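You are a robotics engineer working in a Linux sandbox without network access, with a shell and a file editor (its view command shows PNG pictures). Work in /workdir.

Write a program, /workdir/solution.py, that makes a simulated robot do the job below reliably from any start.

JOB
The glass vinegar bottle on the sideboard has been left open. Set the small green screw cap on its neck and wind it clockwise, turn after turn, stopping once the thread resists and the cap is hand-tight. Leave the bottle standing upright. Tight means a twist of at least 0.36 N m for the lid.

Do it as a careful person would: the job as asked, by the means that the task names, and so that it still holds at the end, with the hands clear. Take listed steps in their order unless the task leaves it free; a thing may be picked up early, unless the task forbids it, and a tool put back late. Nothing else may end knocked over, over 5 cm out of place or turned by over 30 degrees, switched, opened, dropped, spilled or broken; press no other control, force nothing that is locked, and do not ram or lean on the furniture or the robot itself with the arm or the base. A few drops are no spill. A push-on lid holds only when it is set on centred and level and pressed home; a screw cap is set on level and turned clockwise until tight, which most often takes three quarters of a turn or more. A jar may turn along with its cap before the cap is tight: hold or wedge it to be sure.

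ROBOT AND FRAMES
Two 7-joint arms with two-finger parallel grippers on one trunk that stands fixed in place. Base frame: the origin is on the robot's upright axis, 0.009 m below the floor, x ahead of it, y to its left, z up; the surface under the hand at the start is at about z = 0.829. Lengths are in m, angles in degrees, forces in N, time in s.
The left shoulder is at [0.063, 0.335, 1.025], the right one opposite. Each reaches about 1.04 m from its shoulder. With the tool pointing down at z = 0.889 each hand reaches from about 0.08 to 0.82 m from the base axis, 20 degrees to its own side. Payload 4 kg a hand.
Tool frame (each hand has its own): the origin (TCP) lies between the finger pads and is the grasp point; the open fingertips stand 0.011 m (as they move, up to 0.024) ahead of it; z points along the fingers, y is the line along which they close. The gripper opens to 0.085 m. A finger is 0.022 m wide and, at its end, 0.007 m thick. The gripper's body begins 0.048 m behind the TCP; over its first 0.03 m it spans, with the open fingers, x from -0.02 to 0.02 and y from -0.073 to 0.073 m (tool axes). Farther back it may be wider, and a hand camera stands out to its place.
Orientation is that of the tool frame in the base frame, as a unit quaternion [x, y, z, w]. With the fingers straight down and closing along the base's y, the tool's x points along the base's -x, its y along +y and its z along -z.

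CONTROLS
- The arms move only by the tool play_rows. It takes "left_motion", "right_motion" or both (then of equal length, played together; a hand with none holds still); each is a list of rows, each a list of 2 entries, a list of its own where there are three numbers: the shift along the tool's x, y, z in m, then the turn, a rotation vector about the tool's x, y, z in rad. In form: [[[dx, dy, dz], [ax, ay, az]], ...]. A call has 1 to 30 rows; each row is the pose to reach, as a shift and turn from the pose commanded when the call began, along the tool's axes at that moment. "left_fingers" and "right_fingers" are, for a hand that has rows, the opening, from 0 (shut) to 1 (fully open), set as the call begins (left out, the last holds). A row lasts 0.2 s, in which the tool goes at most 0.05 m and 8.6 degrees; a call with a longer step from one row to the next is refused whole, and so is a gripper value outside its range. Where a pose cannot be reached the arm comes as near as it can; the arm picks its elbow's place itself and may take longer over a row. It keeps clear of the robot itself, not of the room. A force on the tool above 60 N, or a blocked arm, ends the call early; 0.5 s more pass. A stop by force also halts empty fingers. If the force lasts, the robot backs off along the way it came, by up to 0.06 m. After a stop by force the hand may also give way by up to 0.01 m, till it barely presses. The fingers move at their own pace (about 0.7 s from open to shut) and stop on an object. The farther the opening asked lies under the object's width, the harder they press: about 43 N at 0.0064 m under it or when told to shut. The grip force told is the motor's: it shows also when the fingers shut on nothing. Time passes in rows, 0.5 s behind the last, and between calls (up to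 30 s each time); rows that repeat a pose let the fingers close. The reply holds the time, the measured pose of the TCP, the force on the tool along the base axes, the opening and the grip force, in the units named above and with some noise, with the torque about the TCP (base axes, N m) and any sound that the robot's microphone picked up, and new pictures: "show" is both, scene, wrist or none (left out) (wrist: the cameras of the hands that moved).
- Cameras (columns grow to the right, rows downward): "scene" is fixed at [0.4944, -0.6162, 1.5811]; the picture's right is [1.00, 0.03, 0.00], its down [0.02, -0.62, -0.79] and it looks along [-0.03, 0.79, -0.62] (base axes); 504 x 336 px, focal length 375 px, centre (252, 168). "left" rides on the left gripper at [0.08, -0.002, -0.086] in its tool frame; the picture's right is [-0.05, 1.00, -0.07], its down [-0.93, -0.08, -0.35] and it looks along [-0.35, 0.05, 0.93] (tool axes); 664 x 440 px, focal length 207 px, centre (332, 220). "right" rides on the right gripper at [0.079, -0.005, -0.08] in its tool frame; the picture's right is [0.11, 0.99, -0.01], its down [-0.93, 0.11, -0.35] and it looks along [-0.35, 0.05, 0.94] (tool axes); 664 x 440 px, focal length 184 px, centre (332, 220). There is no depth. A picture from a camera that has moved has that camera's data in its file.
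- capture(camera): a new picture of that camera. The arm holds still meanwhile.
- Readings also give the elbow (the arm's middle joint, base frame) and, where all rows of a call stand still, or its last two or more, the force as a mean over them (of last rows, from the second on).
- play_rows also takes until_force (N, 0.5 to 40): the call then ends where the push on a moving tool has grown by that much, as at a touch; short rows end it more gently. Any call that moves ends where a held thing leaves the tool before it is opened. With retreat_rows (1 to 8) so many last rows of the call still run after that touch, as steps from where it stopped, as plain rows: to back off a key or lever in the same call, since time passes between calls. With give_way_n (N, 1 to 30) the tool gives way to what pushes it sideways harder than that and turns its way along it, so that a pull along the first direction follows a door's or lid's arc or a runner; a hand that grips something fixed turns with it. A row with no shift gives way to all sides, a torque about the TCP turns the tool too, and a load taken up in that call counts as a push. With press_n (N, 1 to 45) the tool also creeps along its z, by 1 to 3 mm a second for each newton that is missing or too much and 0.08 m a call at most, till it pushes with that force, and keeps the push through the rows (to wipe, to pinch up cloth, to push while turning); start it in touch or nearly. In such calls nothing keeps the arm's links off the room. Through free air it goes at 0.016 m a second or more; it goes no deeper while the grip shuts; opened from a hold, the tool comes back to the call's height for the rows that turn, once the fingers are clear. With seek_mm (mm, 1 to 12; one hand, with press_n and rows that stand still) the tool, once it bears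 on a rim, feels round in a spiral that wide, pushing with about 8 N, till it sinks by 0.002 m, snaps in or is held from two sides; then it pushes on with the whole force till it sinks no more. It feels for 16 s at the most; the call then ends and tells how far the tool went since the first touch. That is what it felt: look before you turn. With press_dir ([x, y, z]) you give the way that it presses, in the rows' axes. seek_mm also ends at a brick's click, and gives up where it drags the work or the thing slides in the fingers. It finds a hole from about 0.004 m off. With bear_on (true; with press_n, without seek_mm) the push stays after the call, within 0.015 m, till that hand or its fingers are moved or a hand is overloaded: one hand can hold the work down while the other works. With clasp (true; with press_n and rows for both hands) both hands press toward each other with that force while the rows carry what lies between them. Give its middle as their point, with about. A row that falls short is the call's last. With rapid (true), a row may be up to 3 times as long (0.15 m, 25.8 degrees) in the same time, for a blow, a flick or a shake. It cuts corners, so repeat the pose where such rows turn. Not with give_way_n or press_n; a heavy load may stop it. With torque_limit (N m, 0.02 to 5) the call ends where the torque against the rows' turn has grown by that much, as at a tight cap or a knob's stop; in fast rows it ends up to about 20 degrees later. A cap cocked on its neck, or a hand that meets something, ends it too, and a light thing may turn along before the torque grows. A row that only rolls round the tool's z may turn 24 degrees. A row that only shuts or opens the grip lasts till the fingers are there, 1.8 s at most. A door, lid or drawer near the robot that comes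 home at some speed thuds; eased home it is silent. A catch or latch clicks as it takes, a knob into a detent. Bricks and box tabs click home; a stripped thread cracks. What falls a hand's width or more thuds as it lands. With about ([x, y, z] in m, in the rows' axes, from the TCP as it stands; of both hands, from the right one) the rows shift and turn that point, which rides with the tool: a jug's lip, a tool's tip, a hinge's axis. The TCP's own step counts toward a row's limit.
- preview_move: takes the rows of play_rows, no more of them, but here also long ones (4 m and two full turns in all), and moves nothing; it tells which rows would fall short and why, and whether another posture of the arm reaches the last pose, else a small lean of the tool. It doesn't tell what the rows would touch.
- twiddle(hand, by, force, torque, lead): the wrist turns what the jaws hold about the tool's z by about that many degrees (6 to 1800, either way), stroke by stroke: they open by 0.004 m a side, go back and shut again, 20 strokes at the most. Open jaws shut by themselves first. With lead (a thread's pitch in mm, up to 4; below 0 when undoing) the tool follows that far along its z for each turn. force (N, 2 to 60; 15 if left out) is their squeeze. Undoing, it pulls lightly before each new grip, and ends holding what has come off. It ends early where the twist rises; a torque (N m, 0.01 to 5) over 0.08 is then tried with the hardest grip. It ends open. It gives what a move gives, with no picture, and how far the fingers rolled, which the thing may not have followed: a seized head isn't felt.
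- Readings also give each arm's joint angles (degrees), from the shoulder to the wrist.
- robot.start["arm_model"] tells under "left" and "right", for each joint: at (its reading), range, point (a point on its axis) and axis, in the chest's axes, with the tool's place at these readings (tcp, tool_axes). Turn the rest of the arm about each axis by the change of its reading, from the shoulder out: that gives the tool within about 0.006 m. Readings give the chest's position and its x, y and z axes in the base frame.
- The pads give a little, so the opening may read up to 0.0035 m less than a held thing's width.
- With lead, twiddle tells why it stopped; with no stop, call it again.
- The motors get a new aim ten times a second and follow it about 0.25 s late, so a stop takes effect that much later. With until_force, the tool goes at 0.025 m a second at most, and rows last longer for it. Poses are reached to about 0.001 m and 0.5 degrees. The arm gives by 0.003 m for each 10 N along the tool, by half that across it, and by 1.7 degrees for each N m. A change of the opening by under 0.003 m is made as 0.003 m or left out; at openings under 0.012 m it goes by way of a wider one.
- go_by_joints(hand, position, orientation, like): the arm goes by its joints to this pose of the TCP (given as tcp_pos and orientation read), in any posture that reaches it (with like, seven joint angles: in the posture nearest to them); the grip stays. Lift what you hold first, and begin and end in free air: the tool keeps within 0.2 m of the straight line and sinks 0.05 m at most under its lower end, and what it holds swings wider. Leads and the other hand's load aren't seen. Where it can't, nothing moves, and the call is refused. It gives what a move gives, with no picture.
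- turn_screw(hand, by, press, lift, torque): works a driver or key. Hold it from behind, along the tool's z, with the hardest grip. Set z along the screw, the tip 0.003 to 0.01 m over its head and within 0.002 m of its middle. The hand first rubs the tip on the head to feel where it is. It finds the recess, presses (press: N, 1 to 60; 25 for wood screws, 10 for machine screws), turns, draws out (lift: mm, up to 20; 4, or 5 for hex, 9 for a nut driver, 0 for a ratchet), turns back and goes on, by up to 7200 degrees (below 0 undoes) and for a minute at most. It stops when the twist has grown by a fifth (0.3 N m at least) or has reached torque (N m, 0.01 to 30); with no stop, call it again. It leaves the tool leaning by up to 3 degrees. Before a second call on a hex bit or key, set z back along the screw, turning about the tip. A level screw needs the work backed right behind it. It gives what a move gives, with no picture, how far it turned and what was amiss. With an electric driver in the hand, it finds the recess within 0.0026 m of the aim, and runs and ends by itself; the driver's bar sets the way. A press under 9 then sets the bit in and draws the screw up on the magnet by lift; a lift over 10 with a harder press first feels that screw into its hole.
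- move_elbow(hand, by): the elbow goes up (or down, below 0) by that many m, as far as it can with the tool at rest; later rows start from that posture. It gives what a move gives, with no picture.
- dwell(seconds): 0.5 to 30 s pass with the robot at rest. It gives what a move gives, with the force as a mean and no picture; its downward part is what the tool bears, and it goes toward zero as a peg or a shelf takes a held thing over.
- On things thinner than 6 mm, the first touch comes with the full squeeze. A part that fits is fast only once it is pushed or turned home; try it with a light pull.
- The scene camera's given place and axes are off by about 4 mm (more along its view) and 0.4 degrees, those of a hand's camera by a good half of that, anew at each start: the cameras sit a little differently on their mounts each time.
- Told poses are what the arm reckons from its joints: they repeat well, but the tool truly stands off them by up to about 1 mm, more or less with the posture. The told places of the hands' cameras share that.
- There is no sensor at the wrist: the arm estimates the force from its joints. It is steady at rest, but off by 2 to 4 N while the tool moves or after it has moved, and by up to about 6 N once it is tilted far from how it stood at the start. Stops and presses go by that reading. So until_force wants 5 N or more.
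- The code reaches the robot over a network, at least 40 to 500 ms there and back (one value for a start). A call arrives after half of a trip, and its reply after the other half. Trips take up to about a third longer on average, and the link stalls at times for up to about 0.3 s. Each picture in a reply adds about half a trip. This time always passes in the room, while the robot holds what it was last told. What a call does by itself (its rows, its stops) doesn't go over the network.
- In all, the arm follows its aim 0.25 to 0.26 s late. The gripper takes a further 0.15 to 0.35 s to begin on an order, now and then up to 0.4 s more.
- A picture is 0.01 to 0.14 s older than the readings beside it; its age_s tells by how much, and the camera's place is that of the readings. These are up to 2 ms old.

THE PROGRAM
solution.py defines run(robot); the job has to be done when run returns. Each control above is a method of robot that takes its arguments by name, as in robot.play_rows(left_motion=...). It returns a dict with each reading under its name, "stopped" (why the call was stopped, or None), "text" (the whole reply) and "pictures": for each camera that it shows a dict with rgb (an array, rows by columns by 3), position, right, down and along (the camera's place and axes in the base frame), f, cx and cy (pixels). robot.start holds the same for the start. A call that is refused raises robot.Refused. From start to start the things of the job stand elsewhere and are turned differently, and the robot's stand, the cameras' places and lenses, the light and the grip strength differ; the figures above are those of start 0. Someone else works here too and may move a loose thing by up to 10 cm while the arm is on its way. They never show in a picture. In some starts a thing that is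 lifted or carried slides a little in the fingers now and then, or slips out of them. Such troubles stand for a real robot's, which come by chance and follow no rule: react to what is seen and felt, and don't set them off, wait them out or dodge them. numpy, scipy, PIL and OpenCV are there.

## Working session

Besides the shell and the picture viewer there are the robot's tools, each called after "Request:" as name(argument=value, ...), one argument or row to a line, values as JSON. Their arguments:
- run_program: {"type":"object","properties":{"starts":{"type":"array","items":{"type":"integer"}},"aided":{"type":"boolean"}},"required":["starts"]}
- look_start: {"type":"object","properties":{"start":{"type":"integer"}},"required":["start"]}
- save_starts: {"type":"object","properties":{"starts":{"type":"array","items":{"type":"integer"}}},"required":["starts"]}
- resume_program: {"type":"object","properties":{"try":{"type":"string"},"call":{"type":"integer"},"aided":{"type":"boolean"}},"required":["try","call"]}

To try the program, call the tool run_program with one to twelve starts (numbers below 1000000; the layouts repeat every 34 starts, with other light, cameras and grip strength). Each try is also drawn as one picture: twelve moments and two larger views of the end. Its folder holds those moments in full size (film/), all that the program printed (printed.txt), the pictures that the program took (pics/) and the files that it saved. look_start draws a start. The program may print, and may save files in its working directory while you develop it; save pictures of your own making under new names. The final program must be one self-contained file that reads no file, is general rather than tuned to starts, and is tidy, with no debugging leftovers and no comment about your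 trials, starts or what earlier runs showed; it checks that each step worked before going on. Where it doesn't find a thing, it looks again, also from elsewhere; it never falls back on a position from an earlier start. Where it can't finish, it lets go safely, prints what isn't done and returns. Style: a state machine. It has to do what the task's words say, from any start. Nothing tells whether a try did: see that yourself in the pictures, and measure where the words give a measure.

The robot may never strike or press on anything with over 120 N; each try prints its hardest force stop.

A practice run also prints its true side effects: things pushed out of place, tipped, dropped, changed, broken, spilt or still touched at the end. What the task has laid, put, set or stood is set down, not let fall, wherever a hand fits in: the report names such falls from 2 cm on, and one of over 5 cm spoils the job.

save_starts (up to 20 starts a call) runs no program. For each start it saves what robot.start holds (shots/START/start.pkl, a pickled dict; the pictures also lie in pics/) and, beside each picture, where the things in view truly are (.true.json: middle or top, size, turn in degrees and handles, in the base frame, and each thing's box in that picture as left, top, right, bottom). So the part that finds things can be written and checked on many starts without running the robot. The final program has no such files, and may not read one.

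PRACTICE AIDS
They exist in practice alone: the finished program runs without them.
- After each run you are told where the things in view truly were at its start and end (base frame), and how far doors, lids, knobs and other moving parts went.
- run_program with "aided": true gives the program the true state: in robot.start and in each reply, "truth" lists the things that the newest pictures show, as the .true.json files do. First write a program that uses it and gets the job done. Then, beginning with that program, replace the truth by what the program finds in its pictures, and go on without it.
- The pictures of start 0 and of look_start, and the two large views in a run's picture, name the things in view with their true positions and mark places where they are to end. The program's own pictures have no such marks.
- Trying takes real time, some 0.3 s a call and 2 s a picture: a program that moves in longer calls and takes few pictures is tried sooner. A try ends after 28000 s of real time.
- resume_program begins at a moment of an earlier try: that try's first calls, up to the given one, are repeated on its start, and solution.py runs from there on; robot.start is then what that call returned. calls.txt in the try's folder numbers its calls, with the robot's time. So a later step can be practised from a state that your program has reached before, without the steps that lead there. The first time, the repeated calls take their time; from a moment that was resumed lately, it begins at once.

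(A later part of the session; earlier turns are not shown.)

```bash
cd /workdir && ls . src dev && cat src/p0_head.py src/p1_arm.py
```

```text
.:
dev
pics
runs
shots
solution.py
src
start0

dev:
base.py
data.py
exp1.py
exp2.py
exp3.py
exp4.py
exp5.py
exp6.py
kin.py
lay.py
layouts.json
lib.py
m1.png
m2.png
mont.py
snaps.py
t_plan.py
t_vis.py
util.py
worlds.pkl

src:
p0_head.py
p1_arm.py
p2_vision.py
p3_plan.py
"""Screw the green cap onto the vinegar bottle.

One hand holds the bottle while the other sets the cap on and winds it tight. Where the two
hands cannot both work at the bottle, it is first moved along the sideboard and put back
afterwards. Places are in the robot's base frame, lengths in m, angles in degrees.
"""
from collections import namedtuple

import cv2
import numpy as np
from scipy.optimize import least_squares
from scipy.spatial.transform import Rotation

HANDS = ("left", "right")
OTHER = {"left": "right", "right": "left"}
UP = np.array([0.0, 0.0, 1.0])

# The shapes of the things.
CAP_RADIUS, CAP_HEIGHT = 0.0158, 0.018
BOTTLE_RADIUS, BOTTLE_HEIGHT = 0.033, 0.233
BOTTLE_PROFILE = ((0.0, 0.13, 0.145, 0.155, 0.17, 0.188, 0.2, 0.233),
                  (0.033, 0.033, 0.031, 0.028, 0.0215, 0.0145, 0.013, 0.013))
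COLLAR_RADIUS, COLLAR_HEIGHT = 0.0145, 0.215
TOP_SIZE = (1.29, 0.418)
TOP_HEIGHTS = (0.78, 0.87)
BOX_SIZE, BOX_HEIGHT = (0.329, 0.229), 0.125
BOWL_RADIUS, BOWL_HEIGHT = 0.075, 0.068


class Setback(Exception):
    """A step did not work; the message says what was seen or felt."""


# ---------------------------------------------------------------- geometry

def level(heading):
    """The level unit vector (or vectors) of a heading."""
    angle = np.radians(heading)
    return np.stack([np.cos(angle), np.sin(angle), np.zeros_like(angle)], -1)


def heading_of(vector):
    return np.degrees(np.arctan2(vector[..., 1], vector[..., 0]))


def wrapped(angle):
    return (angle + 180.0) % 360.0 - 180.0


def length(vector):
    return np.linalg.norm(vector, axis=-1)


def unit(vector):
    return vector / (length(vector)[..., None] + 1e-12)


def attitude(heading, pitch):
    """Tool axes (as columns): fingers along the heading and pitched down, camera on top."""
    ahead, angle = level(heading), np.radians(pitch)[..., None]
    z = ahead * np.cos(angle) - UP * np.sin(angle)
    x = ahead * np.sin(angle) + UP * np.cos(angle)
    return np.stack([x, np.cross(z, x), z], -1)


def tool_heading(axes):
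    return float(wrapped(heading_of(axes[:, 1]) + 90.0))


def turn_between(first, second):
    """The rotation vector from the first axes to the second, told in the first."""
    return Rotation.from_matrix(first.T @ second).as_rotvec()


def lattice(centre, reach, step):
    """The points of a grid round a centre; reach is its half size along x, y and z."""
    spans = [np.arange(-round(r / step), round(r / step) + 1) * step for r in reach]
    return centre + np.stack(np.meshgrid(*spans, indexing="ij"), -1).reshape(-1, 3)


class Slab(namedtuple("Slab", "centre heading size")):
    """A level rectangle."""

    def local(self, points):
        return (points - self.centre) @ np.stack([level(self.heading), level(self.heading + 90), UP], -1)

    def outside(self, points):
        """How far points lie outside it as seen from above; below zero within."""
        beyond = np.abs(self.local(points)[..., :2]) - np.array(self.size) / 2
        return length(np.maximum(beyond, 0)) + np.minimum(beyond.max(-1), 0)

    def spots(self, margin, step):
        grid = lattice(np.zeros(3), (self.size[0] / 2 - margin, self.size[1] / 2 - margin, 0), step)
        return self.centre + grid @ np.stack([level(self.heading), level(self.heading + 90), UP])


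# ---------------------------------------------------------------- the arms' shape and joints

FULL_OPENING = 0.085
UPPER_ARM, FOREARM, WRIST_TO_TCP = 0.421, 0.314, 0.31


def hand_balls(opening):
    """Balls (x, y, z, radius in the tool frame) that cover a hand with its camera and wrist."""
    half = opening / 2
    tip = np.interp(opening, (0.0, 0.03, 0.055, FULL_OPENING), (0.024, 0.0225, 0.0195, 0.011))
    finger = [(0, half + 0.005, tip - 0.009, 0.010), (0, half + 0.007, tip - 0.026, 0.011),
              (0, half + 0.018, tip - 0.050, 0.018), (0, 0.042 + 0.3 * half, -0.068, 0.021)]
    mirrored = [(x, -y, z, radius) for x, y, z, radius in finger]
    body = [(0, 0, -0.072, 0.028), (-0.036, 0, -0.097, 0.024), (0, 0, -0.115, 0.041), (0, 0, -0.155, 0.041),
            (0, 0, -0.195, 0.041), (0, 0, -0.235, 0.042), (0, 0, -0.275, 0.05), (0, 0, -0.31, 0.058),
            (0.085, 0, -0.097, 0.022), (0.055, 0.026, -0.147, 0.025), (0.055, -0.026, -0.147, 0.025)]
    return np.array(finger + mirrored + body)


def arm_balls(tcp, axes, elbow, opening):
    """Centres and radii of balls that cover hand and forearm; poses may come as arrays."""
    hand = hand_balls(opening)
    centres = tcp[..., None, :] + hand[:, :3] @ np.swapaxes(axes, -1, -2)
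    wrist = (tcp - WRIST_TO_TCP * axes[..., 2])[..., None, :]
    forearm = wrist + np.linspace(0.2, 1, 5)[:, None] * (elbow[..., None, :] - wrist)
    return np.concatenate([centres, forearm], -2), np.r_[hand[:, 3], 0.05, 0.05, 0.055, 0.06, 0.075]


class Chain:
    """The kinematics of one arm."""

    def __init__(self, model, chest):
        self.at, self.limits = np.array(model["at"]), np.array(model["range"])
        self.points, self.axes = np.array(model["point"]) + chest, unit(np.array(model["axis"]))
        self.tcp = np.array(model["tcp"]) + chest
        self.tool = Rotation.from_matrix(np.array(model["tool_axes"]).T).as_matrix()
        self.shoulder = np.r_[self.points[0, :2], self.points[1, 2]]

    def forward(self, joints):
        """TCP, tool axes, joint points and joint axes at these joint angles."""
        turn, shift, points, axes = np.eye(3), np.zeros(3), [], []
        turns = Rotation.from_rotvec(self.axes * np.radians(joints - self.at)[:, None]).as_matrix()
        for point, axis, own in zip(self.points, self.axes, turns):
            points.append(turn @ point + shift)
            axes.append(turn @ axis)
            shift, turn = shift + turn @ (point - own @ point), turn @ own
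        return turn @ self.tcp + shift, turn @ self.tool, np.array(points), np.array(axes)

    def raised_elbow(self, tcp, axes):
        """Where the elbow is when it points up, and the reach (m) that the pose leaves to spare."""
        span = tcp - WRIST_TO_TCP * axes[..., 2] - self.shoulder
        distance, along = length(span)[..., None], unit(span)
        foot = (distance ** 2 + UPPER_ARM ** 2 - FOREARM ** 2) / (2 * distance)
        rise = np.sqrt(np.maximum(UPPER_ARM ** 2 - foot ** 2, 0))
        elbow = foot * along + rise * unit(UP - along * along[..., 2:])
        bend = np.degrees(np.arccos(np.clip(np.sum(unit(span - elbow) * axes[..., 2], -1), -1, 1)))
        spare = np.minimum(UPPER_ARM + FOREARM - 0.008 - distance[..., 0], length(span[..., :2]) - 0.15)
        spare = np.minimum(spare, np.minimum(distance[..., 0] - 0.29, (108 - bend) * 0.002))
        return self.shoulder + elbow, spare

    def joints_for(self, tcp, axes):
        """The joint angles for a pose, with the elbow up and the wrist least wound."""
        azimuth = heading_of(tcp - WRIST_TO_TCP * axes[:, 2] - self.shoulder)
        free, found = [0, 1, 3, 4, 5, 6], []
        for twist, bend in ((0, 35), (0, -35), (80, 35), (80, -35)):
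            joints = np.array([azimuth * self.axes[0, 2], 25, 0, 80, twist, bend, -twist], float)
            for _ in range(60):
                at, tool, points, spins = self.forward(joints)
                miss = np.r_[tcp - at, 0.3 * tool @ turn_between(tool, axes)]
                if length(miss) < 2e-4:
                    break
                slope = np.vstack([np.cross(spins, at - points).T, 0.3 * spins.T])[:, free]
                step = np.degrees(np.linalg.solve(slope.T @ slope + 1e-4 * np.eye(6), slope.T @ miss))
                joints[free] += step * min(1.0, 20 / np.abs(step).max())
                joints = np.clip(wrapped(joints), *self.limits.T)
            found.append((max(length(miss), 1e-3) * 1e5 + abs(joints[4]) + abs(joints[6]), joints))
        return min(found, key=lambda entry: entry[0])[1]
```

```bash
cd /workdir && cat src/p2_vision.py
```

```text
# ---------------------------------------------------------------- seeing

def blurred(image, sigma):
    return cv2.GaussianBlur(image, (0, 0), sigma)


def edge_field(shades, floor):
    """Edge directions as doubled-angle vectors, near unit length where the contrast tops the floor."""
    across = cv2.Sobel(shades, cv2.CV_32F, 1, 0, scale=0.125)
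    down = cv2.Sobel(shades, cv2.CV_32F, 0, 1, scale=0.125)
    xx, yy, xy = (across * across).mean(-1), (down * down).mean(-1), (across * down).mean(-1)
    return np.stack([yy - xx, -2 * xy], -1) / (xx + yy + floor ** 2)[..., None]


def doubled(direction):
    x, y = np.moveaxis(unit(direction), -1, 0)
    return np.stack([x * x - y * y, 2 * x * y], -1)


class View:
    """A picture with its camera, its colour and edge maps, and the part that the arms leave open."""

    def __init__(self, picture, arms):
        self.origin = np.array(picture["position"], float)
        self.axes = np.array([picture["right"], picture["down"], picture["along"]], float)
        self.focal, self.middle = picture["f"], np.array([picture["cx"], picture["cy"]]) - 0.5
        self.shades = np.log(blurred(np.asarray(picture["rgb"], np.float32), 0.7) + 12)
        self.open = np.ones(self.shades.shape[:2], np.float32)
        for centres, radii in arms:
            for pixel, depth, radius in zip(self.pixels(centres), self.depth(centres), radii):
                if depth > 1.2 * radius:
                    cv2.circle(self.open, tuple(int(v) for v in pixel), int(1.1 * self.focal * radius / depth), 0, -1)
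        red, green, blue = np.moveaxis(self.shades, -1, 0)
        self.green = green - np.maximum(red, blue)
        self.blue = np.clip((blue - np.maximum(red, green - 0.15) - 0.1) / 0.25, 0, 1)
        self.orange = np.clip(np.minimum(red - green - 0.35, red - blue - 0.8) / 0.2, 0, 1)
        self.bright = self.shades.mean(-1)
        tint = green - 0.75 * red - 0.25 * blue
        self.green_line = np.minimum(cv2.morphologyEx(tint, cv2.MORPH_TOPHAT, np.ones((9, 9))) / 0.2, 1.5)
        self.edges = edge_field(self.shades, 0.02)

    def depth(self, points):
        return (points - self.origin) @ self.axes[2]

    def pixels(self, points):
        local = (points - self.origin) @ self.axes.T
        flat = local[..., :2] / np.maximum(local[..., 2:], 1e-4)
        return np.clip(self.middle + self.focal * flat, -9999, 9999)

    def sight(self, pixel):
        return np.r_[(pixel - self.middle) / self.focal, 1.0] @ self.axes

    def at_height(self, pixel, heights):
        sight = self.sight(pixel)
        return self.origin + np.multiply.outer((heights - self.origin[2]) / sight[2], sight)

    def read(self, image, points):
        """A map's values where a table (n by m) of points shows; zero off the picture."""
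        return cv2.remap(image, self.pixels(points).astype(np.float32), None, cv2.INTER_LINEAR)

    def edge_along(self, points, tangents):
        direction = doubled(self.pixels(points + 0.002 * tangents) - self.pixels(points))
        return np.sum(self.read(self.edges, points) * direction, -1)


def evidence(views, cue, doubt=0.7):
    """The mean of a cue over the views that show it; cue(view) gives (points, values), n by m each."""
    total, weight = 0.0, doubt
    for view in views:
        points, values = cue(view)
        shown = view.read(view.open, points)
        total, weight = total + (values * shown).mean(-1), weight + shown.mean(-1)
    return total / weight


def best_spot(score, spots, refinements):
    """The spot that scores highest, refined on finer grids (reach, step), and its score."""
    values = score(spots)
    for reach, step in refinements:
        spots = lattice(spots[values.argmax()], reach, step)
        values = score(spots)
    return spots[values.argmax()], float(values.max())


def green_patches(view):
    """The outlines (pixels) of the clearly green patches of a view."""
    outlines, _ = cv2.findContours((view.green > 0.14).astype(np.uint8), cv2.RETR_EXTERNAL, cv2.CHAIN_APPROX_NONE)
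    return [outline[:, 0].astype(float) for outline in outlines if len(outline) >= 6]


def cap_score(views, centres):
    """High where the views show a green spot of the cap's size with no green round it."""
    def cue(view):
        sight = unit(centres - view.origin)
        side = unit(np.cross(sight, view.axes[1]))
        ring = level(np.arange(0, 360, 30))
        spokes = ring[:, :1] * side[:, None] + ring[:, 1:2] * np.cross(sight, side)[:, None]
        green = np.clip((view.green - 0.06) / 0.14, 0, 1)
        inner, outer = centres[:, None] + 0.008 * spokes, centres[:, None] + 0.026 * spokes
        return inner, view.read(green, inner) - 2 * view.read(green, outer)
    return evidence(views, cue)


def find_cap(views, top_heights):
    """The middle of the cap, lying on a top of one of these heights, and its score."""
    heights = np.asarray(top_heights) + CAP_HEIGHT / 2
    spots = [view.at_height(patch.mean(0), heights) for view in views for patch in green_patches(view)]
    if not spots:
        return None, 0.0
    reach = (0.006, 0.006, 0.006 if len(heights) > 1 else 0)
    return best_spot(lambda centres: cap_score(views, centres), np.concatenate(spots), [(reach, 0.002)])


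def cap_rims(centre, axis):
    side = unit(np.cross(axis, (0.6, 0.8, 0.0) if abs(axis[2]) > 0.5 else UP))
    ring = CAP_RADIUS * level(np.arange(0, 360, 6))[:, :2] @ np.stack([side, np.cross(axis, side)])
    return centre + np.concatenate([ring + axis * CAP_HEIGHT / 2, ring - axis * CAP_HEIGHT / 2])


COMPASS = level(np.arange(0, 360, 15))[:, :2]


def cap_extents(view, centre):
    """How far (pixels) the green patch at a place extends in each compass direction, or None."""
    zoom, half = 4, int(2.4 * view.focal * CAP_RADIUS / max(view.depth(centre), 0.05)) + 5
    corner = np.round(view.pixels(centre)).astype(int) - half
    if corner.min() < 0 or np.any(corner + 2 * half >= view.green.shape[::-1]):
        return None
    cut = view.green[corner[1]:corner[1] + 2 * half, corner[0]:corner[0] + 2 * half]
    cut = cv2.resize(cut, None, fx=zoom, fy=zoom, interpolation=cv2.INTER_CUBIC)
    if cut.max() < 0.16:
        return None
    limit = max(0.5 * (np.median(cut[cut > 0.14]) + np.percentile(cut, 30)), 0.04)
    outlines, _ = cv2.findContours((cut > limit).astype(np.uint8), cv2.RETR_EXTERNAL, cv2.CHAIN_APPROX_NONE)
    outline = max(outlines, key=lambda line: cv2.pointPolygonTest(line, (half * zoom, half * zoom), True))
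    return ((corner + (outline[:, 0] + 0.5) / zoom - 0.5) @ COMPASS.T).max(0)


def fit_cap(views, guess, keep_height):
    """Fit the standing cap's outline to the views: its middle, and the misfit in m."""
    shown = [(view, cap_extents(view, guess)) for view in views]
    shown = [(view, extents) for view, extents in shown if extents is not None]
    if not shown:
        return guess, np.inf

    def misfit(centre):
        gaps = [((view.pixels(cap_rims(centre, UP)) @ COMPASS.T).max(0) - extents) * view.depth(guess) / view.focal
                for view, extents in shown]
        gaps = [gap - 0.7 * gap.mean() for gap in gaps]
        return 1000 * np.r_[np.concatenate(gaps), (centre[2] - guess[2]) * (100 if keep_height else 0.1)]

    fit = least_squares(misfit, guess, loss="soft_l1", f_scale=0.7, x_scale=0.001)
    return fit.x, float(np.abs(fit.fun).mean()) / 1000


def find_slab(views, middle, size, reach, turn_step, dark):
    """The level rectangle of a given size, at the height of middle, that the views outline best."""
    step = 0.005
    count = 2 * round(reach / step) + 1
    plane = lattice(middle, (reach, reach, 0), step).reshape(count, count, 3).swapaxes(0, 1)
    field, weight = 0.0, 1.0
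    for view in views:
        shown = cv2.erode(view.read(view.open, plane), np.ones((5, 5)))[..., None]
        shades = view.read(view.shades, plane)
        slope = np.stack(np.gradient(blurred(shades.mean(-1), 1.5))[::-1], -1)
        slope /= length(slope)[..., None] + 0.03
        field, weight = field + np.dstack([edge_field(shades, 0.03), slope]) * shown, weight + shown
    field = blurred((field / weight).astype(np.float32), 0.8)
    long, short = (int(round(side / step / 2)) for side in size)
    best = (-np.inf, None)
    for heading in np.arange(0, 180, turn_step):
        warp = cv2.getRotationMatrix2D((count // 2, count // 2), float(heading), 1.0)
        turned = cv2.warpAffine(field, warp, (count, count))
        along, across = level(heading)[:2], level(heading + 90)[:2]
        edge, total = turned[..., :2] @ doubled(along), 0.0
        for sign in (1, -1):
            sides = cv2.blur(edge + sign * dark * turned[..., 2:] @ across, (2 * long, 1))
            ends = cv2.blur(-edge + sign * dark * turned[..., 2:] @ along, (1, 2 * short))
            total = total + 0.3 * np.roll(sides, -sign * short, 0) + 0.2 * np.roll(ends, -sign * long, 1)
        total = total[short:-short, long:-long]
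        row, column = np.unravel_index(total.argmax(), total.shape)
        if total[row, column] > best[0]:
            offset = (column + long - count // 2) * level(heading) + (row + short - count // 2) * level(heading + 90)
            best = (float(total[row, column]), Slab(middle + step * offset, float(heading), size))
    return best[1], best[0]


def collar_score(views, feet):
    """High where the views show the green collar on the neck of a bottle standing at these feet."""
    def cue(view):
        spokes = level(heading_of(view.origin - feet)[:, None] + np.linspace(-110, 110, 15))
        points = feet[:, None] + COLLAR_HEIGHT * UP + COLLAR_RADIUS * spokes
        beside = points + 0.006 * spokes - 0.006 * UP
        return points, view.read(view.green_line, points) - 0.5 * view.read(view.green_line, beside)
    return evidence(views, cue)


def flank_score(views, feet):
    """High where the views show the two flanks of a bottle standing at these feet."""
    heights = np.tile(np.linspace(0.02, 0.23, 12), 2)
    widths = np.interp(heights, *BOTTLE_PROFILE) * np.repeat([1, -1], 12)
    slopes = (np.interp(heights + 0.001, *BOTTLE_PROFILE) * np.repeat([1, -1], 12) - widths) / 0.001

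    def cue(view):
        side = level(heading_of(view.origin - feet) + 90)[:, None]
        points = feet[:, None] + heights[:, None] * UP + widths[:, None] * side
        return points, view.edge_along(points, UP + slopes[:, None] * side)
    return evidence(views, cue)


def find_bottle(views, spots):
    """The foot of the vinegar bottle among these spots, and its score."""
    def score(feet):
        return np.sqrt(np.maximum(collar_score(views, feet), 0) * np.maximum(flank_score(views, feet), 0))
    return best_spot(score, spots, [((0.006, 0.006, 0), 0.001)])


def find_coloured(views, spots, colour, heights, radius):
    """The foot of an upright thing that shows a colour at these heights, and its score."""
    offsets = np.concatenate([height * UP + radius * level(np.arange(0, 360, 60)) for height in heights])

    def score(feet):
        points = feet[:, None] + offsets
        return evidence(views, lambda view: (points, view.read(getattr(view, colour), points)), doubt=1.5)
    return best_spot(score, spots, [((0.008, 0.008, 0), 0.002)])


def find_bowl(views, spots):
    """The foot of the bowl, a round rim that is bright within, and its score."""
    spokes = level(np.arange(0, 360, 20))

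    def score(feet):
        def cue(view):
            rim = feet[:, None] + BOWL_HEIGHT * UP + BOWL_RADIUS * spokes
            step = view.read(view.bright, rim - 0.008 * spokes) - view.read(view.bright, rim + 0.008 * spokes)
            return rim + 0.008 * spokes, np.clip(step / 0.5, -1, 1)
        return evidence(views, cue, doubt=1.5)
    return best_spot(score, spots, [((0.008, 0.008, 0), 0.002)])
```

```bash
cd /workdir && cat src/p3_plan.py
```

```text
# ---------------------------------------------------------------- planning

CAP_OPENING = 0.05
HEADINGS = np.arange(-110.0, 111.0, 5.0)
CAP_PITCHES = np.array([30.0, 37.0, 45.0, 55.0, 65.0, 75.0])
BOTTLE_GRIPS = np.array([(20.0, 0.075), (20.0, 0.095), (20.0, 0.115), (10.0, 0.095), (10.0, 0.115)])
STROKE_STEPS = 9
LEAST_ROOM, FAIR_ROOM, AMPLE_ROOM = 0.004, 0.016, 0.03
BOTTLE_TIERS = ((BOTTLE_RADIUS, 0.15), (0.024, 0.178), (0.017, 0.24))

Grip = namedtuple("Grip", "hand heading pitch height")
Work = namedtuple("Work", "room pick hold stroke")
Shift = namedtuple("Shift", "room source take target leave")


def cap_grip_height(pitch):
    """The TCP's height over the cap's lower edge at which the pads end just above that edge."""
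    return 0.0222 * np.sin(np.radians(pitch)) + 0.011 * np.cos(np.radians(pitch)) + 0.003


def cap_pose(foot, heading, pitch):
    """The pose that has the lowest corners of the pads on the sides of a cap with this foot."""
    corner = 0.0222 * np.cos(np.radians(pitch)) - 0.011 * np.sin(np.radians(pitch))
    setback = np.maximum(corner - 0.002, -0.003)
    return foot + cap_grip_height(pitch)[..., None] * UP - setback[..., None] * level(heading), attitude(heading, pitch)


def bottle_pose(foot, heading, pitch, height):
    return foot + np.asarray(height)[..., None] * UP, attitude(heading, pitch)


def post_distance(points, foot, radius, height):
    aside, above = length((points - foot)[..., :2]) - radius, points[..., 2] - foot[2] - height
    return np.hypot(np.maximum(aside, 0), np.maximum(above, 0)) + np.minimum(np.maximum(aside, above), 0)


def bottle_posts(foot):
    return [(foot, radius, height) for radius, height in BOTTLE_TIERS]


class Room:
    """The sideboard's top, the walls at it and the things on it that are to be left alone."""

    def __init__(self, chains, top, box, posts):
        self.chains, self.top, self.box, self.posts = chains, top, box, posts
        self.walls = []
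        for quarter, gap in enumerate((0.04, 0.005, 0.04, 0.005)):
            outward = level(top.heading + 90 * quarter)
            edge = top.centre @ outward + top.size[quarter % 2] / 2
            if all(chain.shoulder @ outward < edge - 0.1 for chain in chains.values()):
                self.walls.append((outward, edge + gap))

    def clearance(self, centres, radii, posts=()):
        """The least gap between a set of balls and the surroundings; fingers may touch the top."""
        gaps = [edge - centres @ outward for outward, edge in self.walls]
        gaps += [post_distance(centres, *post) for post in [*self.posts, *posts]]
        gaps.append(centres[..., 2] - self.top.centre[2] + AMPLE_ROOM)
        if self.box is not None:
            aside, above = self.box.outside(centres), centres[..., 2] - self.box.centre[2]
            gaps.append(np.where((aside > 0) & (above > 0), np.hypot(aside, above), np.maximum(aside, above)))
        return (np.min(gaps, 0) - radii).min(-1)

    def leeway(self, hand, tcp, axes, opening, posts=(), approach=()):
        """The room (gap or spare reach) that poses leave, also when shifted by each approach offset."""
        least = np.inf
        for offset in (0.0, *approach):
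            elbow, spare = self.chains[hand].raised_elbow(tcp + offset, axes)
            gap = self.clearance(*arm_balls(tcp + offset, axes, elbow, opening), posts)
            least = np.minimum(least, np.minimum(gap, spare + 0.01))
        return least

    def bottle_leeway(self, hand, foot):
        """The room for taking the bottle, by grip and heading."""
        tcp, axes = bottle_pose(foot, HEADINGS, BOTTLE_GRIPS[:, :1], BOTTLE_GRIPS[:, 1:])
        return self.leeway(hand, tcp, axes, FULL_OPENING, approach=[-back * axes[..., 2] for back in (0.04, 0.08)])

    def pick_leeway(self, hand, cap_foot, bottle_foot):
        """The room for picking up the cap, by pitch and heading."""
        tcp, axes = cap_pose(cap_foot, HEADINGS, CAP_PITCHES[:, None])
        return self.leeway(hand, tcp, axes, CAP_OPENING, bottle_posts(bottle_foot), [0.03 * UP])


def gaps_between_hands():
    """The gap between holding and winding hand, by bottle grip, cap pitch and difference of headings."""
    def balls(pose, opening):
        hand = hand_balls(opening)
        return pose[0][..., None, :] + hand[:, :3] @ np.swapaxes(pose[1], -1, -2), hand[:, 3]
    low, low_radii = balls(bottle_pose(np.zeros(3), 0.0, *BOTTLE_GRIPS.T), 2 * BOTTLE_RADIUS)
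    high, high_radii = balls(cap_pose(0.219 * UP, HEADINGS - HEADINGS[0], CAP_PITCHES[:, None]), CAP_OPENING)
    gaps = length(low[:, None, None, :, None] - high[None, :, :, None]) - low_radii[:, None] - high_radii
    return gaps.min((-1, -2))


HAND_GAPS = gaps_between_hands()


def merit(*rooms):
    """Ranks choices by their tightest room first, and by the other rooms next."""
    rooms = np.minimum(np.broadcast_arrays(*rooms), AMPLE_ROOM)
    return rooms.min(0) + 0.2 * rooms.mean(0)


def slant(room, hand, foot):
    """A small cost, by heading, for hands that point askew to their arm."""
    return 3e-5 * np.abs(HEADINGS - heading_of(foot - room.chains[hand].shoulder))


def plan_work(room, bottle_foot, cap_foot=None, held=None):
    """The best way to cap a bottle at this foot. The cap lies at cap_foot, is held, or sits on the neck."""
    best, index = (-np.inf, None), np.arange(len(HEADINGS))
    for winder in (held.hand,) if held else HANDS:
        holder = OTHER[winder]
        hold = room.bottle_leeway(holder, bottle_foot)
        tcp, axes = cap_pose(bottle_foot + BOTTLE_HEIGHT * UP, HEADINGS, CAP_PITCHES[:, None])
        wind = room.leeway(winder, tcp, axes, CAP_OPENING)
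        pick = np.ones_like(wind) if cap_foot is None else room.pick_leeway(winder, cap_foot, bottle_foot)
        if held:
            pick[CAP_PITCHES != held.pitch] = -1.0
        apart = (index[:, None] - index) * (1 if winder == "left" else -1)
        between = np.where(apart >= 0, HAND_GAPS[:, :, np.abs(apart)], -1.0)
        free = np.minimum(between, wind[:, None])  # by grip, pitch, holding heading, winding heading
        stroke = np.lib.stride_tricks.sliding_window_view(free, STROKE_STEPS + 1, -1).min(-1)
        rooms = np.broadcast_arrays(stroke, hold[:, None, :, None], pick.max(-1)[:, None, None])
        value = (merit(*rooms) - 1e-4 * np.abs(CAP_PITCHES - 55)[:, None, None]
                 - slant(room, holder, bottle_foot)[:, None]
                 - slant(room, winder, bottle_foot)[STROKE_STEPS // 2:][:stroke.shape[-1]])
        choice = grip, pitch, heading, first = np.unravel_index(value.argmax(), value.shape)
        if value[choice] > best[0]:
            lying = bottle_foot if cap_foot is None else cap_foot
            pick_heading = HEADINGS[(merit(pick[pitch]) - slant(room, winder, lying)).argmax()]
            best = (value[choice], Work(min(each[choice] for each in rooms),
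                                        Grip(winder, pick_heading, CAP_PITCHES[pitch], 0.0),
                                        Grip(holder, HEADINGS[heading], *BOTTLE_GRIPS[grip]),
                                        (HEADINGS[first + STROKE_STEPS], HEADINGS[first])))
    return best[1]


def plan_shift(room, source, target, cap_foot=None, turn=None):
    """The best way to move the bottle straight along the top, if asked with a given turn."""
    line = np.linspace(source, target, 16)[1:] + 0.01 * UP
    posts = [] if cap_foot is None else [(cap_foot, CAP_RADIUS, CAP_HEIGHT)]
    lane = room.clearance(line[:, None] + 0.025 * UP, BOTTLE_RADIUS)
    lane = min([lane.min() if lane.argmin() not in (0, len(line) - 1) else max(lane.min(), FAIR_ROOM)]
               + [post_distance(line, *post).min() - BOTTLE_RADIUS for post in posts])
    best, index = (-np.inf, None), np.arange(len(HEADINGS))
    turns = HEADINGS - HEADINGS[:, None]
    for hand in HANDS:
        take, leave = room.bottle_leeway(hand, source), room.bottle_leeway(hand, target)
        midway = room.bottle_leeway(hand, (source + target) / 2)[:, (index[:, None] + index) // 2]
        rooms = np.broadcast_arrays(take[:, :, None], leave[:, None], midway, lane)
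        cost = 2e-5 * np.abs(turns) if turn is None else 1e-3 * np.maximum(np.abs(turns - turn) - 10, 0)
        value = merit(*rooms) - cost - slant(room, hand, source)[:, None] - slant(room, hand, target)
        value += 0.02 * BOTTLE_GRIPS[:, 1, None, None]
        choice = grip, first, last = np.unravel_index(value.argmax(), value.shape)
        if value[choice] > best[0]:
            best = (value[choice], Shift(min(each[choice] for each in rooms),
                                         source, Grip(hand, HEADINGS[first], *BOTTLE_GRIPS[grip]),
                                         target, Grip(hand, HEADINGS[last], *BOTTLE_GRIPS[grip])))
    return best[1]


def plan_better_place(room, bottle_foot, cap_foot):
    """The shift of the bottle after which the hands have the most room to cap it, or None."""
    spots = room.top.spots(0.06, 0.03)
    reach = np.max([length((spots - chain.shoulder)[:, :2]) for chain in room.chains.values()], 0)
    spots = spots[(reach < 1.01) & (room.clearance(spots[:, None] + 0.05 * UP, BOTTLE_RADIUS) > AMPLE_ROOM)]
    best = (-np.inf, None)
    for spot in sorted(spots, key=lambda spot: length(spot - bottle_foot)):
        toll = 0.02 * length(spot - bottle_foot)
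        if 0.025 - toll < best[0]:
            break
        shift = plan_shift(room, bottle_foot, spot, cap_foot)
        if shift.room - toll > best[0]:
            least = min(shift.room, plan_work(room, spot, cap_foot).room, 0.025)
            best = max(best, (least - toll, shift._replace(room=least)), key=lambda entry: entry[0])
    return best[1]
```

```bash
cd /workdir && cat dev/lib.py dev/data.py dev/base.py dev/kin.py dev/t_vis.py dev/t_plan.py dev/snaps.py
```

```text
import glob
exec(''.join(open(f).read() for f in sorted(glob.glob('/workdir/src/p*.py'))))
import pickle,json,time
from data import LAY,rundir
from mont import mont
def arms(st): return [arm_balls(np.array(st[h+'_tcp_pos']),Rotation.from_quat(st[h+'_orientation']).as_matrix(),np.array(st[h+'_elbow']),st[h+'_width']) for h in HANDS]
def getviews(s):
    out={}
    for f in sorted(glob.glob(rundir(s)+'/snap*.pkl')):
        d=pickle.load(open(f,'rb')); v=out[f.split('_')[-1][:-4]]=View(d['pic'],arms(d['state'])); v.rgb=d['pic']['rgb']
    st=pickle.load(open(rundir(s)+'/start.pkl','rb'))
    for c,p in st['pictures'].items(): v=out['0'+c[0]]=View(p,arms(st)); v.rgb=p['rgb']
    return out
def trueroom(s):
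    W=pickle.load(open('/workdir/dev/worlds.pkl','rb'))[s]; T=LAY[s]; z=T['bottle']['foot_top_z'][0]
    st=pickle.load(open(rundir(s)+'/start.pkl','rb'))
    ch={h:Chain(st['arm_model'][h],np.array(st['chest position'])) for h in HANDS}
    P={n:np.r_[T[n]['centre'][:2] if n in T else W[n][:2],z] for n in ('cap','bottle','water','spray','bowl')}
    top=Slab(*W['top']); top=top._replace(centre=P['cap']+0.09*level(top.heading)-0.01*level(top.heading+90))
    box=Slab(*W['box']); box=box._replace(centre=np.r_[box.centre[:2],z+.125])
    posts=[(P['spray'],.06,.23),(P['bowl'],.076,.068)]
    if 'water' in T or top.local(P['water'])[0]>.3: posts+=[(P['water'],.033,.165),(P['water'],.02,.22)]
    return Room(ch,top,box,posts),P,st
def g(x): return '%s%d/%d/%d'%(x.hand[0].upper(),x.heading,x.pitch,x.height*1000)
def w(x): return 'room %3.0f pick %s hold %s stroke %d..%d'%(x.room*1000,g(x.pick),g(x.hold),*x.stroke)
from util import *
import glob,os
def rundir(s): return glob.glob(f'/workdir/runs/0{"09" if s<12 else "10" if s<23 else "11"}_start{s}')[0]
def views(s):
    out={f.split('_')[-1][:-4]:pickle.load(open(f,'rb'))['pic'] for f in sorted(glob.glob(rundir(s)+'/snap*.pkl'))}
    st=pickle.load(open(rundir(s)+'/start.pkl','rb'))
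    out.update({'0'+c[0]:p for c,p in st['pictures'].items()}); return out
def name(t):
    n=t['name']
    if n=='lid': return 'cap' if abs(min(t['size'])-0.018)<0.002 else 'bluecap'
    return {'condiment bottle':'bottle','cereal bowl':'bowl','water bottle':'water','small spray bottle':'spray','box lid':'box','shoe box':'box'}.get(n,n)
if __name__=='__main__':
    L={}
    for s in range(34):
        T={}
        ts=pickle.load(open(rundir(s)+'/start.pkl','rb'))['truth']
        for f in sorted(glob.glob(rundir(s)+'/snap*.pkl')): ts=ts+pickle.load(open(f,'rb'))['truth']
        for t in ts:
            if 'size' in t and 'socks' not in t['name']:
                n=name(t)
                if n in T and np.linalg.norm(np.subtract(T[n]['centre'][:2],t['centre'][:2]))>0.003: print('moved',s,n)
                T[n]=t
        if 'water' not in T and 'bluecap' in T: T['water']=T['bluecap']
        T.pop('bluecap',None); L[s]=T
        print(s,'missing',set('cap bottle bowl water spray box'.split())-set(T),end='; ')
    json.dump(L,open('layouts.json','w'))
else:
    LAY={int(k):v for k,v in json.load(open('/workdir/dev/layouts.json')).items()}
import numpy as np, pickle, os
from scipy.spatial.transform import Rotation as Rot
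UP=np.array([0,0,1.])
def frame(heading,pitch,flip=False):
    """tool z toward heading (deg), pitched down by pitch (deg); camera above (flip: below)"""
    h,p=np.radians(heading),np.radians(pitch)
    f=np.array([np.cos(h),np.sin(h),0])
    z=f*np.cos(p)-UP*np.sin(p); x=f*np.sin(p)+UP*np.cos(p)
    if flip: x=-x
    return np.stack([x,np.cross(z,x),z],1)
class Bot:
    def __init__(s,robot): s.r=robot; s.last=robot.start; s.n=0
    def pose(s,h): return np.array(s.last[h+'_tcp_pos']),Rot.from_quat(s.last[h+'_orientation']).as_matrix()
    def call(s,name,verbose=False,**k):
        r=getattr(s.r,name)(**k)
        if 'left_tcp_pos' in r or 'right_tcp_pos' in r: s.last={**s.last,**r}
        if verbose: print('>>',name,{a:b for a,b in k.items() if 'motion' not in a},'\n',r['text'],'\nKEYS',list(r))
        elif r.get('stopped'): print('STOPPED',name,r['stopped'])
        return r
    def rows(s,h,poses):
        p,R=s.pose(h)
        return [[(R.T@(q-p)).tolist(),Rot.from_matrix(R.T@Q).as_rotvec().tolist()] for q,Q in poses]
    def line(s,h,q,Q=None,step=0.035,turn=7):
        p,R=s.pose(h); Q=R if Q is None else Q; q=np.array(q,float)
        w=Rot.from_matrix(R.T@Q).as_rotvec()
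        n=int(max(1,np.ceil(np.linalg.norm(q-p)/step),np.ceil(np.degrees(np.linalg.norm(w))/turn)))
        return [(p+(q-p)*i/n,R@Rot.from_rotvec(w*i/n).as_matrix()) for i in range(1,n+1)]
    def play(s,h,poses,fingers=None,**k):
        for i in range(0,len(poses),30):
            a={h+'_motion':s.rows(h,poses[i:i+30])}
            if fingers is not None: a[h+'_fingers']=fingers
            r=s.call('play_rows',**a,**k)
            if r['stopped']: break
        return r
    def move(s,h,q,Q=None,step=0.035,turn=7,**k):
        r=s.play(h,s.line(h,q,Q,step,turn),**k); s.say(h,'move'); return r
    def still(s,h,n=1,**k):
        return s.call('play_rows',**{h+'_motion':[[[0,0,0],[0,0,0]]]*n},**k)
    def grip(s,h,f,**k):
        r=s.still(h,1,**{h+'_fingers':f},**k); s.say(h,'grip'); return r
    def say(s,h,t=''):
        l=s.last; print(t,h,'t',l['time_s'],'p',l[h+'_tcp_pos'],'F',l[h+'_wrist_force'],'T',l[h+'_ft_torque'],'w',l[h+'_width'],l[h+'_finger_force'],'q',l[h+'_joint angles'],'e',l[h+'_elbow'])
    def snap(s,c,tag=''):
        r=s.r.capture(camera=c); p=r['pictures'][c]
        pickle.dump({'pic':p,'truth':r.get('truth'),'state':{k:v for k,v in s.last.items() if k not in('pictures',)}},open(f'snap{s.n:02d}_{c}_{tag}.pkl','wb')); s.n+=1
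        return r
def find(r,name,h=None):
    for t in r['truth']:
        if t['name']==name and (h is None or abs(t['size'][2]-h)<0.002): return t
def roll(b,h,deg):
    n=int(np.ceil(abs(deg)/20))
    r=b.call('play_rows',**{h+'_motion':[[[0,0,0],[0,0,np.radians(deg)*i/n]] for i in range(1,n+1)]}); b.say(h,'roll')
def turn(b,h,axis_pt,deg,step=6,verbose=False,**k):
    p,R=b.pose(h); n=int(np.ceil(abs(deg)/step))
    a=R.T@UP
    about=R.T@(np.array([axis_pt[0],axis_pt[1],p[2]])-p)
    if 'press_n' in k: k['press_dir']=(-a).tolist()
    r=b.call('play_rows',verbose=verbose,**{h+'_motion':[[[0,0,0],(a*np.radians(deg)*i/n).tolist()] for i in range(1,n+1)]},about=about.tolist(),**k)
    return r

def hd(b,h):
    p,R=b.pose(h); return np.degrees(np.arctan2(R[0,1],-R[1,1]))
def meas(b,tag,n=4):
    L=[]
    for i in range(n):
        r=b.call('dwell',seconds=0.5); L.append(r['left_mean force']+r['left_ft_torque']+r['right_mean force']+r['right_ft_torque'])
    m=np.round(np.mean(L,0),2); print(tag,'hd %.1f'%hd(b,'left'),b.last['left_tcp_pos'],'w',b.last['left_width'],b.last['left_finger_force'],'LF',m[:3],'LT',m[3:6],'RF',m[6:9],'RT',m[9:],'Rhd %.1f'%hd(b,'right'))
def extra(r):
    x=[l for l in r['text'].split('\n') if not l.startswith(('left_','right_','chest','time_s','left joints','right joints'))]
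    if x: print('   ',x)
class Chain:
    def __init__(s,m,chest):
        s.at=np.radians(m['at']); s.range=np.radians(m['range']); s.point=np.array(m['point'])+chest
        s.axis=np.array(m['axis']); s.axis/=np.linalg.norm(s.axis,axis=1)[:,None]
        s.tcp=np.array(m['tcp'])+chest; s.R=Rot.from_matrix(np.array(m['tool_axes']).T).as_matrix()
    def fk(s,q):
        R=np.eye(3); t=np.zeros(3); P=[];A=[]
        for p,a,S in zip(s.point,s.axis,Rot.from_rotvec(s.axis*(q-s.at)[:,None]).as_matrix()):
            P.append(R@p+t); A.append(R@a); t=t+R@(p-S@p); R=R@S
        return R@s.tcp+t,R@s.R,np.array(P),np.array(A)
    def ik(s,p,R):
        w=p-R[:,2]*0.31-s.point[0]; best=None
        for b in (0.6,-0.6):
            q=np.array([np.arctan2(w[1],w[0])*s.axis[0][2],0.4,0,1.4,0,b,0]); idx=[0,1,3,4,5,6]
            for i in range(80):
                t,Q,P,A=s.fk(q); e=np.r_[p-t,0.3*Rot.from_matrix(R@Q.T).as_rotvec()]
                if np.linalg.norm(e)<1e-4: break
                J=np.vstack([np.cross(A,t-P).T,0.3*A.T])[:,idx]
                d=np.linalg.solve(J.T@J+1e-4*np.eye(6),J.T@e); q[idx]+=d*min(1,0.4/np.abs(d).max())
            q=(q+np.pi)%(2*np.pi)-np.pi; c=np.linalg.norm(e)*1000+abs(q[4])+abs(q[6])
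            if best is None or c<best[0]: best=(c,q)
        return best[1]
def goj(b,h,p,R):
    c=Chain(b.r.start['arm_model'][h],np.array(b.r.start['chest position'])); q=np.degrees(c.ik(np.array(p),R))
    try: b.call('go_by_joints',hand=h,position=list(map(float,p)),orientation=Rot.from_matrix(R).as_quat().tolist(),like=q.tolist())
    except b.r.Refused as e: print('REFUSED',e)
    print('like',q.round(1)); b.say(h,'goj')
def jrows(b,h,p,R):
    c=Chain(b.r.start['arm_model'][h],np.array(b.r.start['chest position'])); q=c.ik(np.array(p),R); q0=np.radians(b.last[h+'_joint angles'])
    fine=[c.fk(q0+(q-q0)*t)[:2] for t in np.linspace(0,1,200)]; out=[fine[0]]
    for f in fine[1:]:
        if np.linalg.norm(f[0]-out[-1][0])>0.035 or Rot.from_matrix(f[1].T@out[-1][1]).magnitude()>np.radians(6.3): out.append(f)
    b.play(h,out[1:]+[(np.array(p),R)]); print('like',np.degrees(q).round(1)); b.say(h,'jrows')
from lib import *
import sys
W={}
for s in range(34):
    t=time.time(); V=getviews(s); T=LAY[s]; z=T['bottle']['foot_top_z'][0]
    vs=[V[k] for k in ('0l','0r','S','L1','L2','R1','R2')]
    def e(n,p): return '%4.0f'%(1000*length(p[:2]-T[n]['centre'][:2])) if n in T else '   ?'
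    c,sc=find_cap(vs,np.arange(*TOP_HEIGHTS,0.004)); c,mis=fit_cap([v for v in vs if cap_score([v],c[None])[0]>0.4],c,False)
    z0=c[2]-.009
    top,st=find_slab(vs,np.r_[c[:2],z0],TOP_SIZE,1.3,1,1.0)
    box,sb=find_slab(vs,top.centre+BOX_HEIGHT*UP,BOX_SIZE,0.8,2,0.0)
    b,s1=find_bottle(vs,top.spots(0.025,0.005)); sp=top.spots(0.025,0.01)
    w,s2=find_coloured(vs,sp,'blue',[.21],.009); o,s3=find_coloured(vs,sp,'orange',[.02,.1,.13,.16],.009); bo,s4=find_bowl(vs,sp)
    print(s,'cap',e('cap',c),'%.2f z%5.1f m%.1f'%(sc,1000*(z0-z),mis*1000),'top %.2f'%st,(top.local(c)[:2]*1000).round(),top.heading-T['cap']['yaw'] if 'cap' in T else '?','box',e('box',box.centre),'%.2f'%sb,(box.heading-T['box']['yaw']+90)%180-90 if 'box' in T else '?','bot',e('bottle',b),'%.2f'%s1,'wat',e('water',w),'%.2f'%s2,'spr',e('spray',o),'%.2f'%s3,'bowl',e('bowl',bo),'%.2f'%s4,'%.0fs'%(time.time()-t))
    W[s]=dict(cap=c,top=tuple(top),box=tuple(box),bottle=b,water=w,spray=o,bowl=bo)
pickle.dump(W,open('worlds.pkl','wb'))
from lib import *
for s in range(34):
    t=time.time(); R,P,st=trueroom(s); x=plan_work(R,P['bottle'],P['cap']); o=f'{s} '+w(x)
    if x.room<FAIR_ROOM:
        sh=plan_better_place(R,P['bottle'],P['cap'])
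        o=o[:12]+' || shift %3.0f %s->%s %s d%.2f '%(sh.room*1000,g(sh.take),g(sh.leave),sh.target[:2].round(2),length(sh.target-sh.source))+w(plan_work(R,sh.target,P['cap']))
    print(o,'%.0fs'%(time.time()-t))
import sys,glob
from util import *
fs=sorted(sum([glob.glob(a) for a in sys.argv[3:]],[])); k=float(sys.argv[2]); ims=[]
for f in fs:
    im=pickle.load(open(f,'rb'))['pic']['rgb'] if f.endswith('pkl') else cv2.imread(f)[:,:,::-1]
    im=cv2.resize(im,(int(664*k),int(440*k)),interpolation=cv2.INTER_CUBIC); cv2.putText(im,f.split('/')[-1],(5,15),0,0.5,(255,255,0),1); ims.append(im)
mont(ims,int(sys.argv[1]),'/workdir/dev/m1.png')
```

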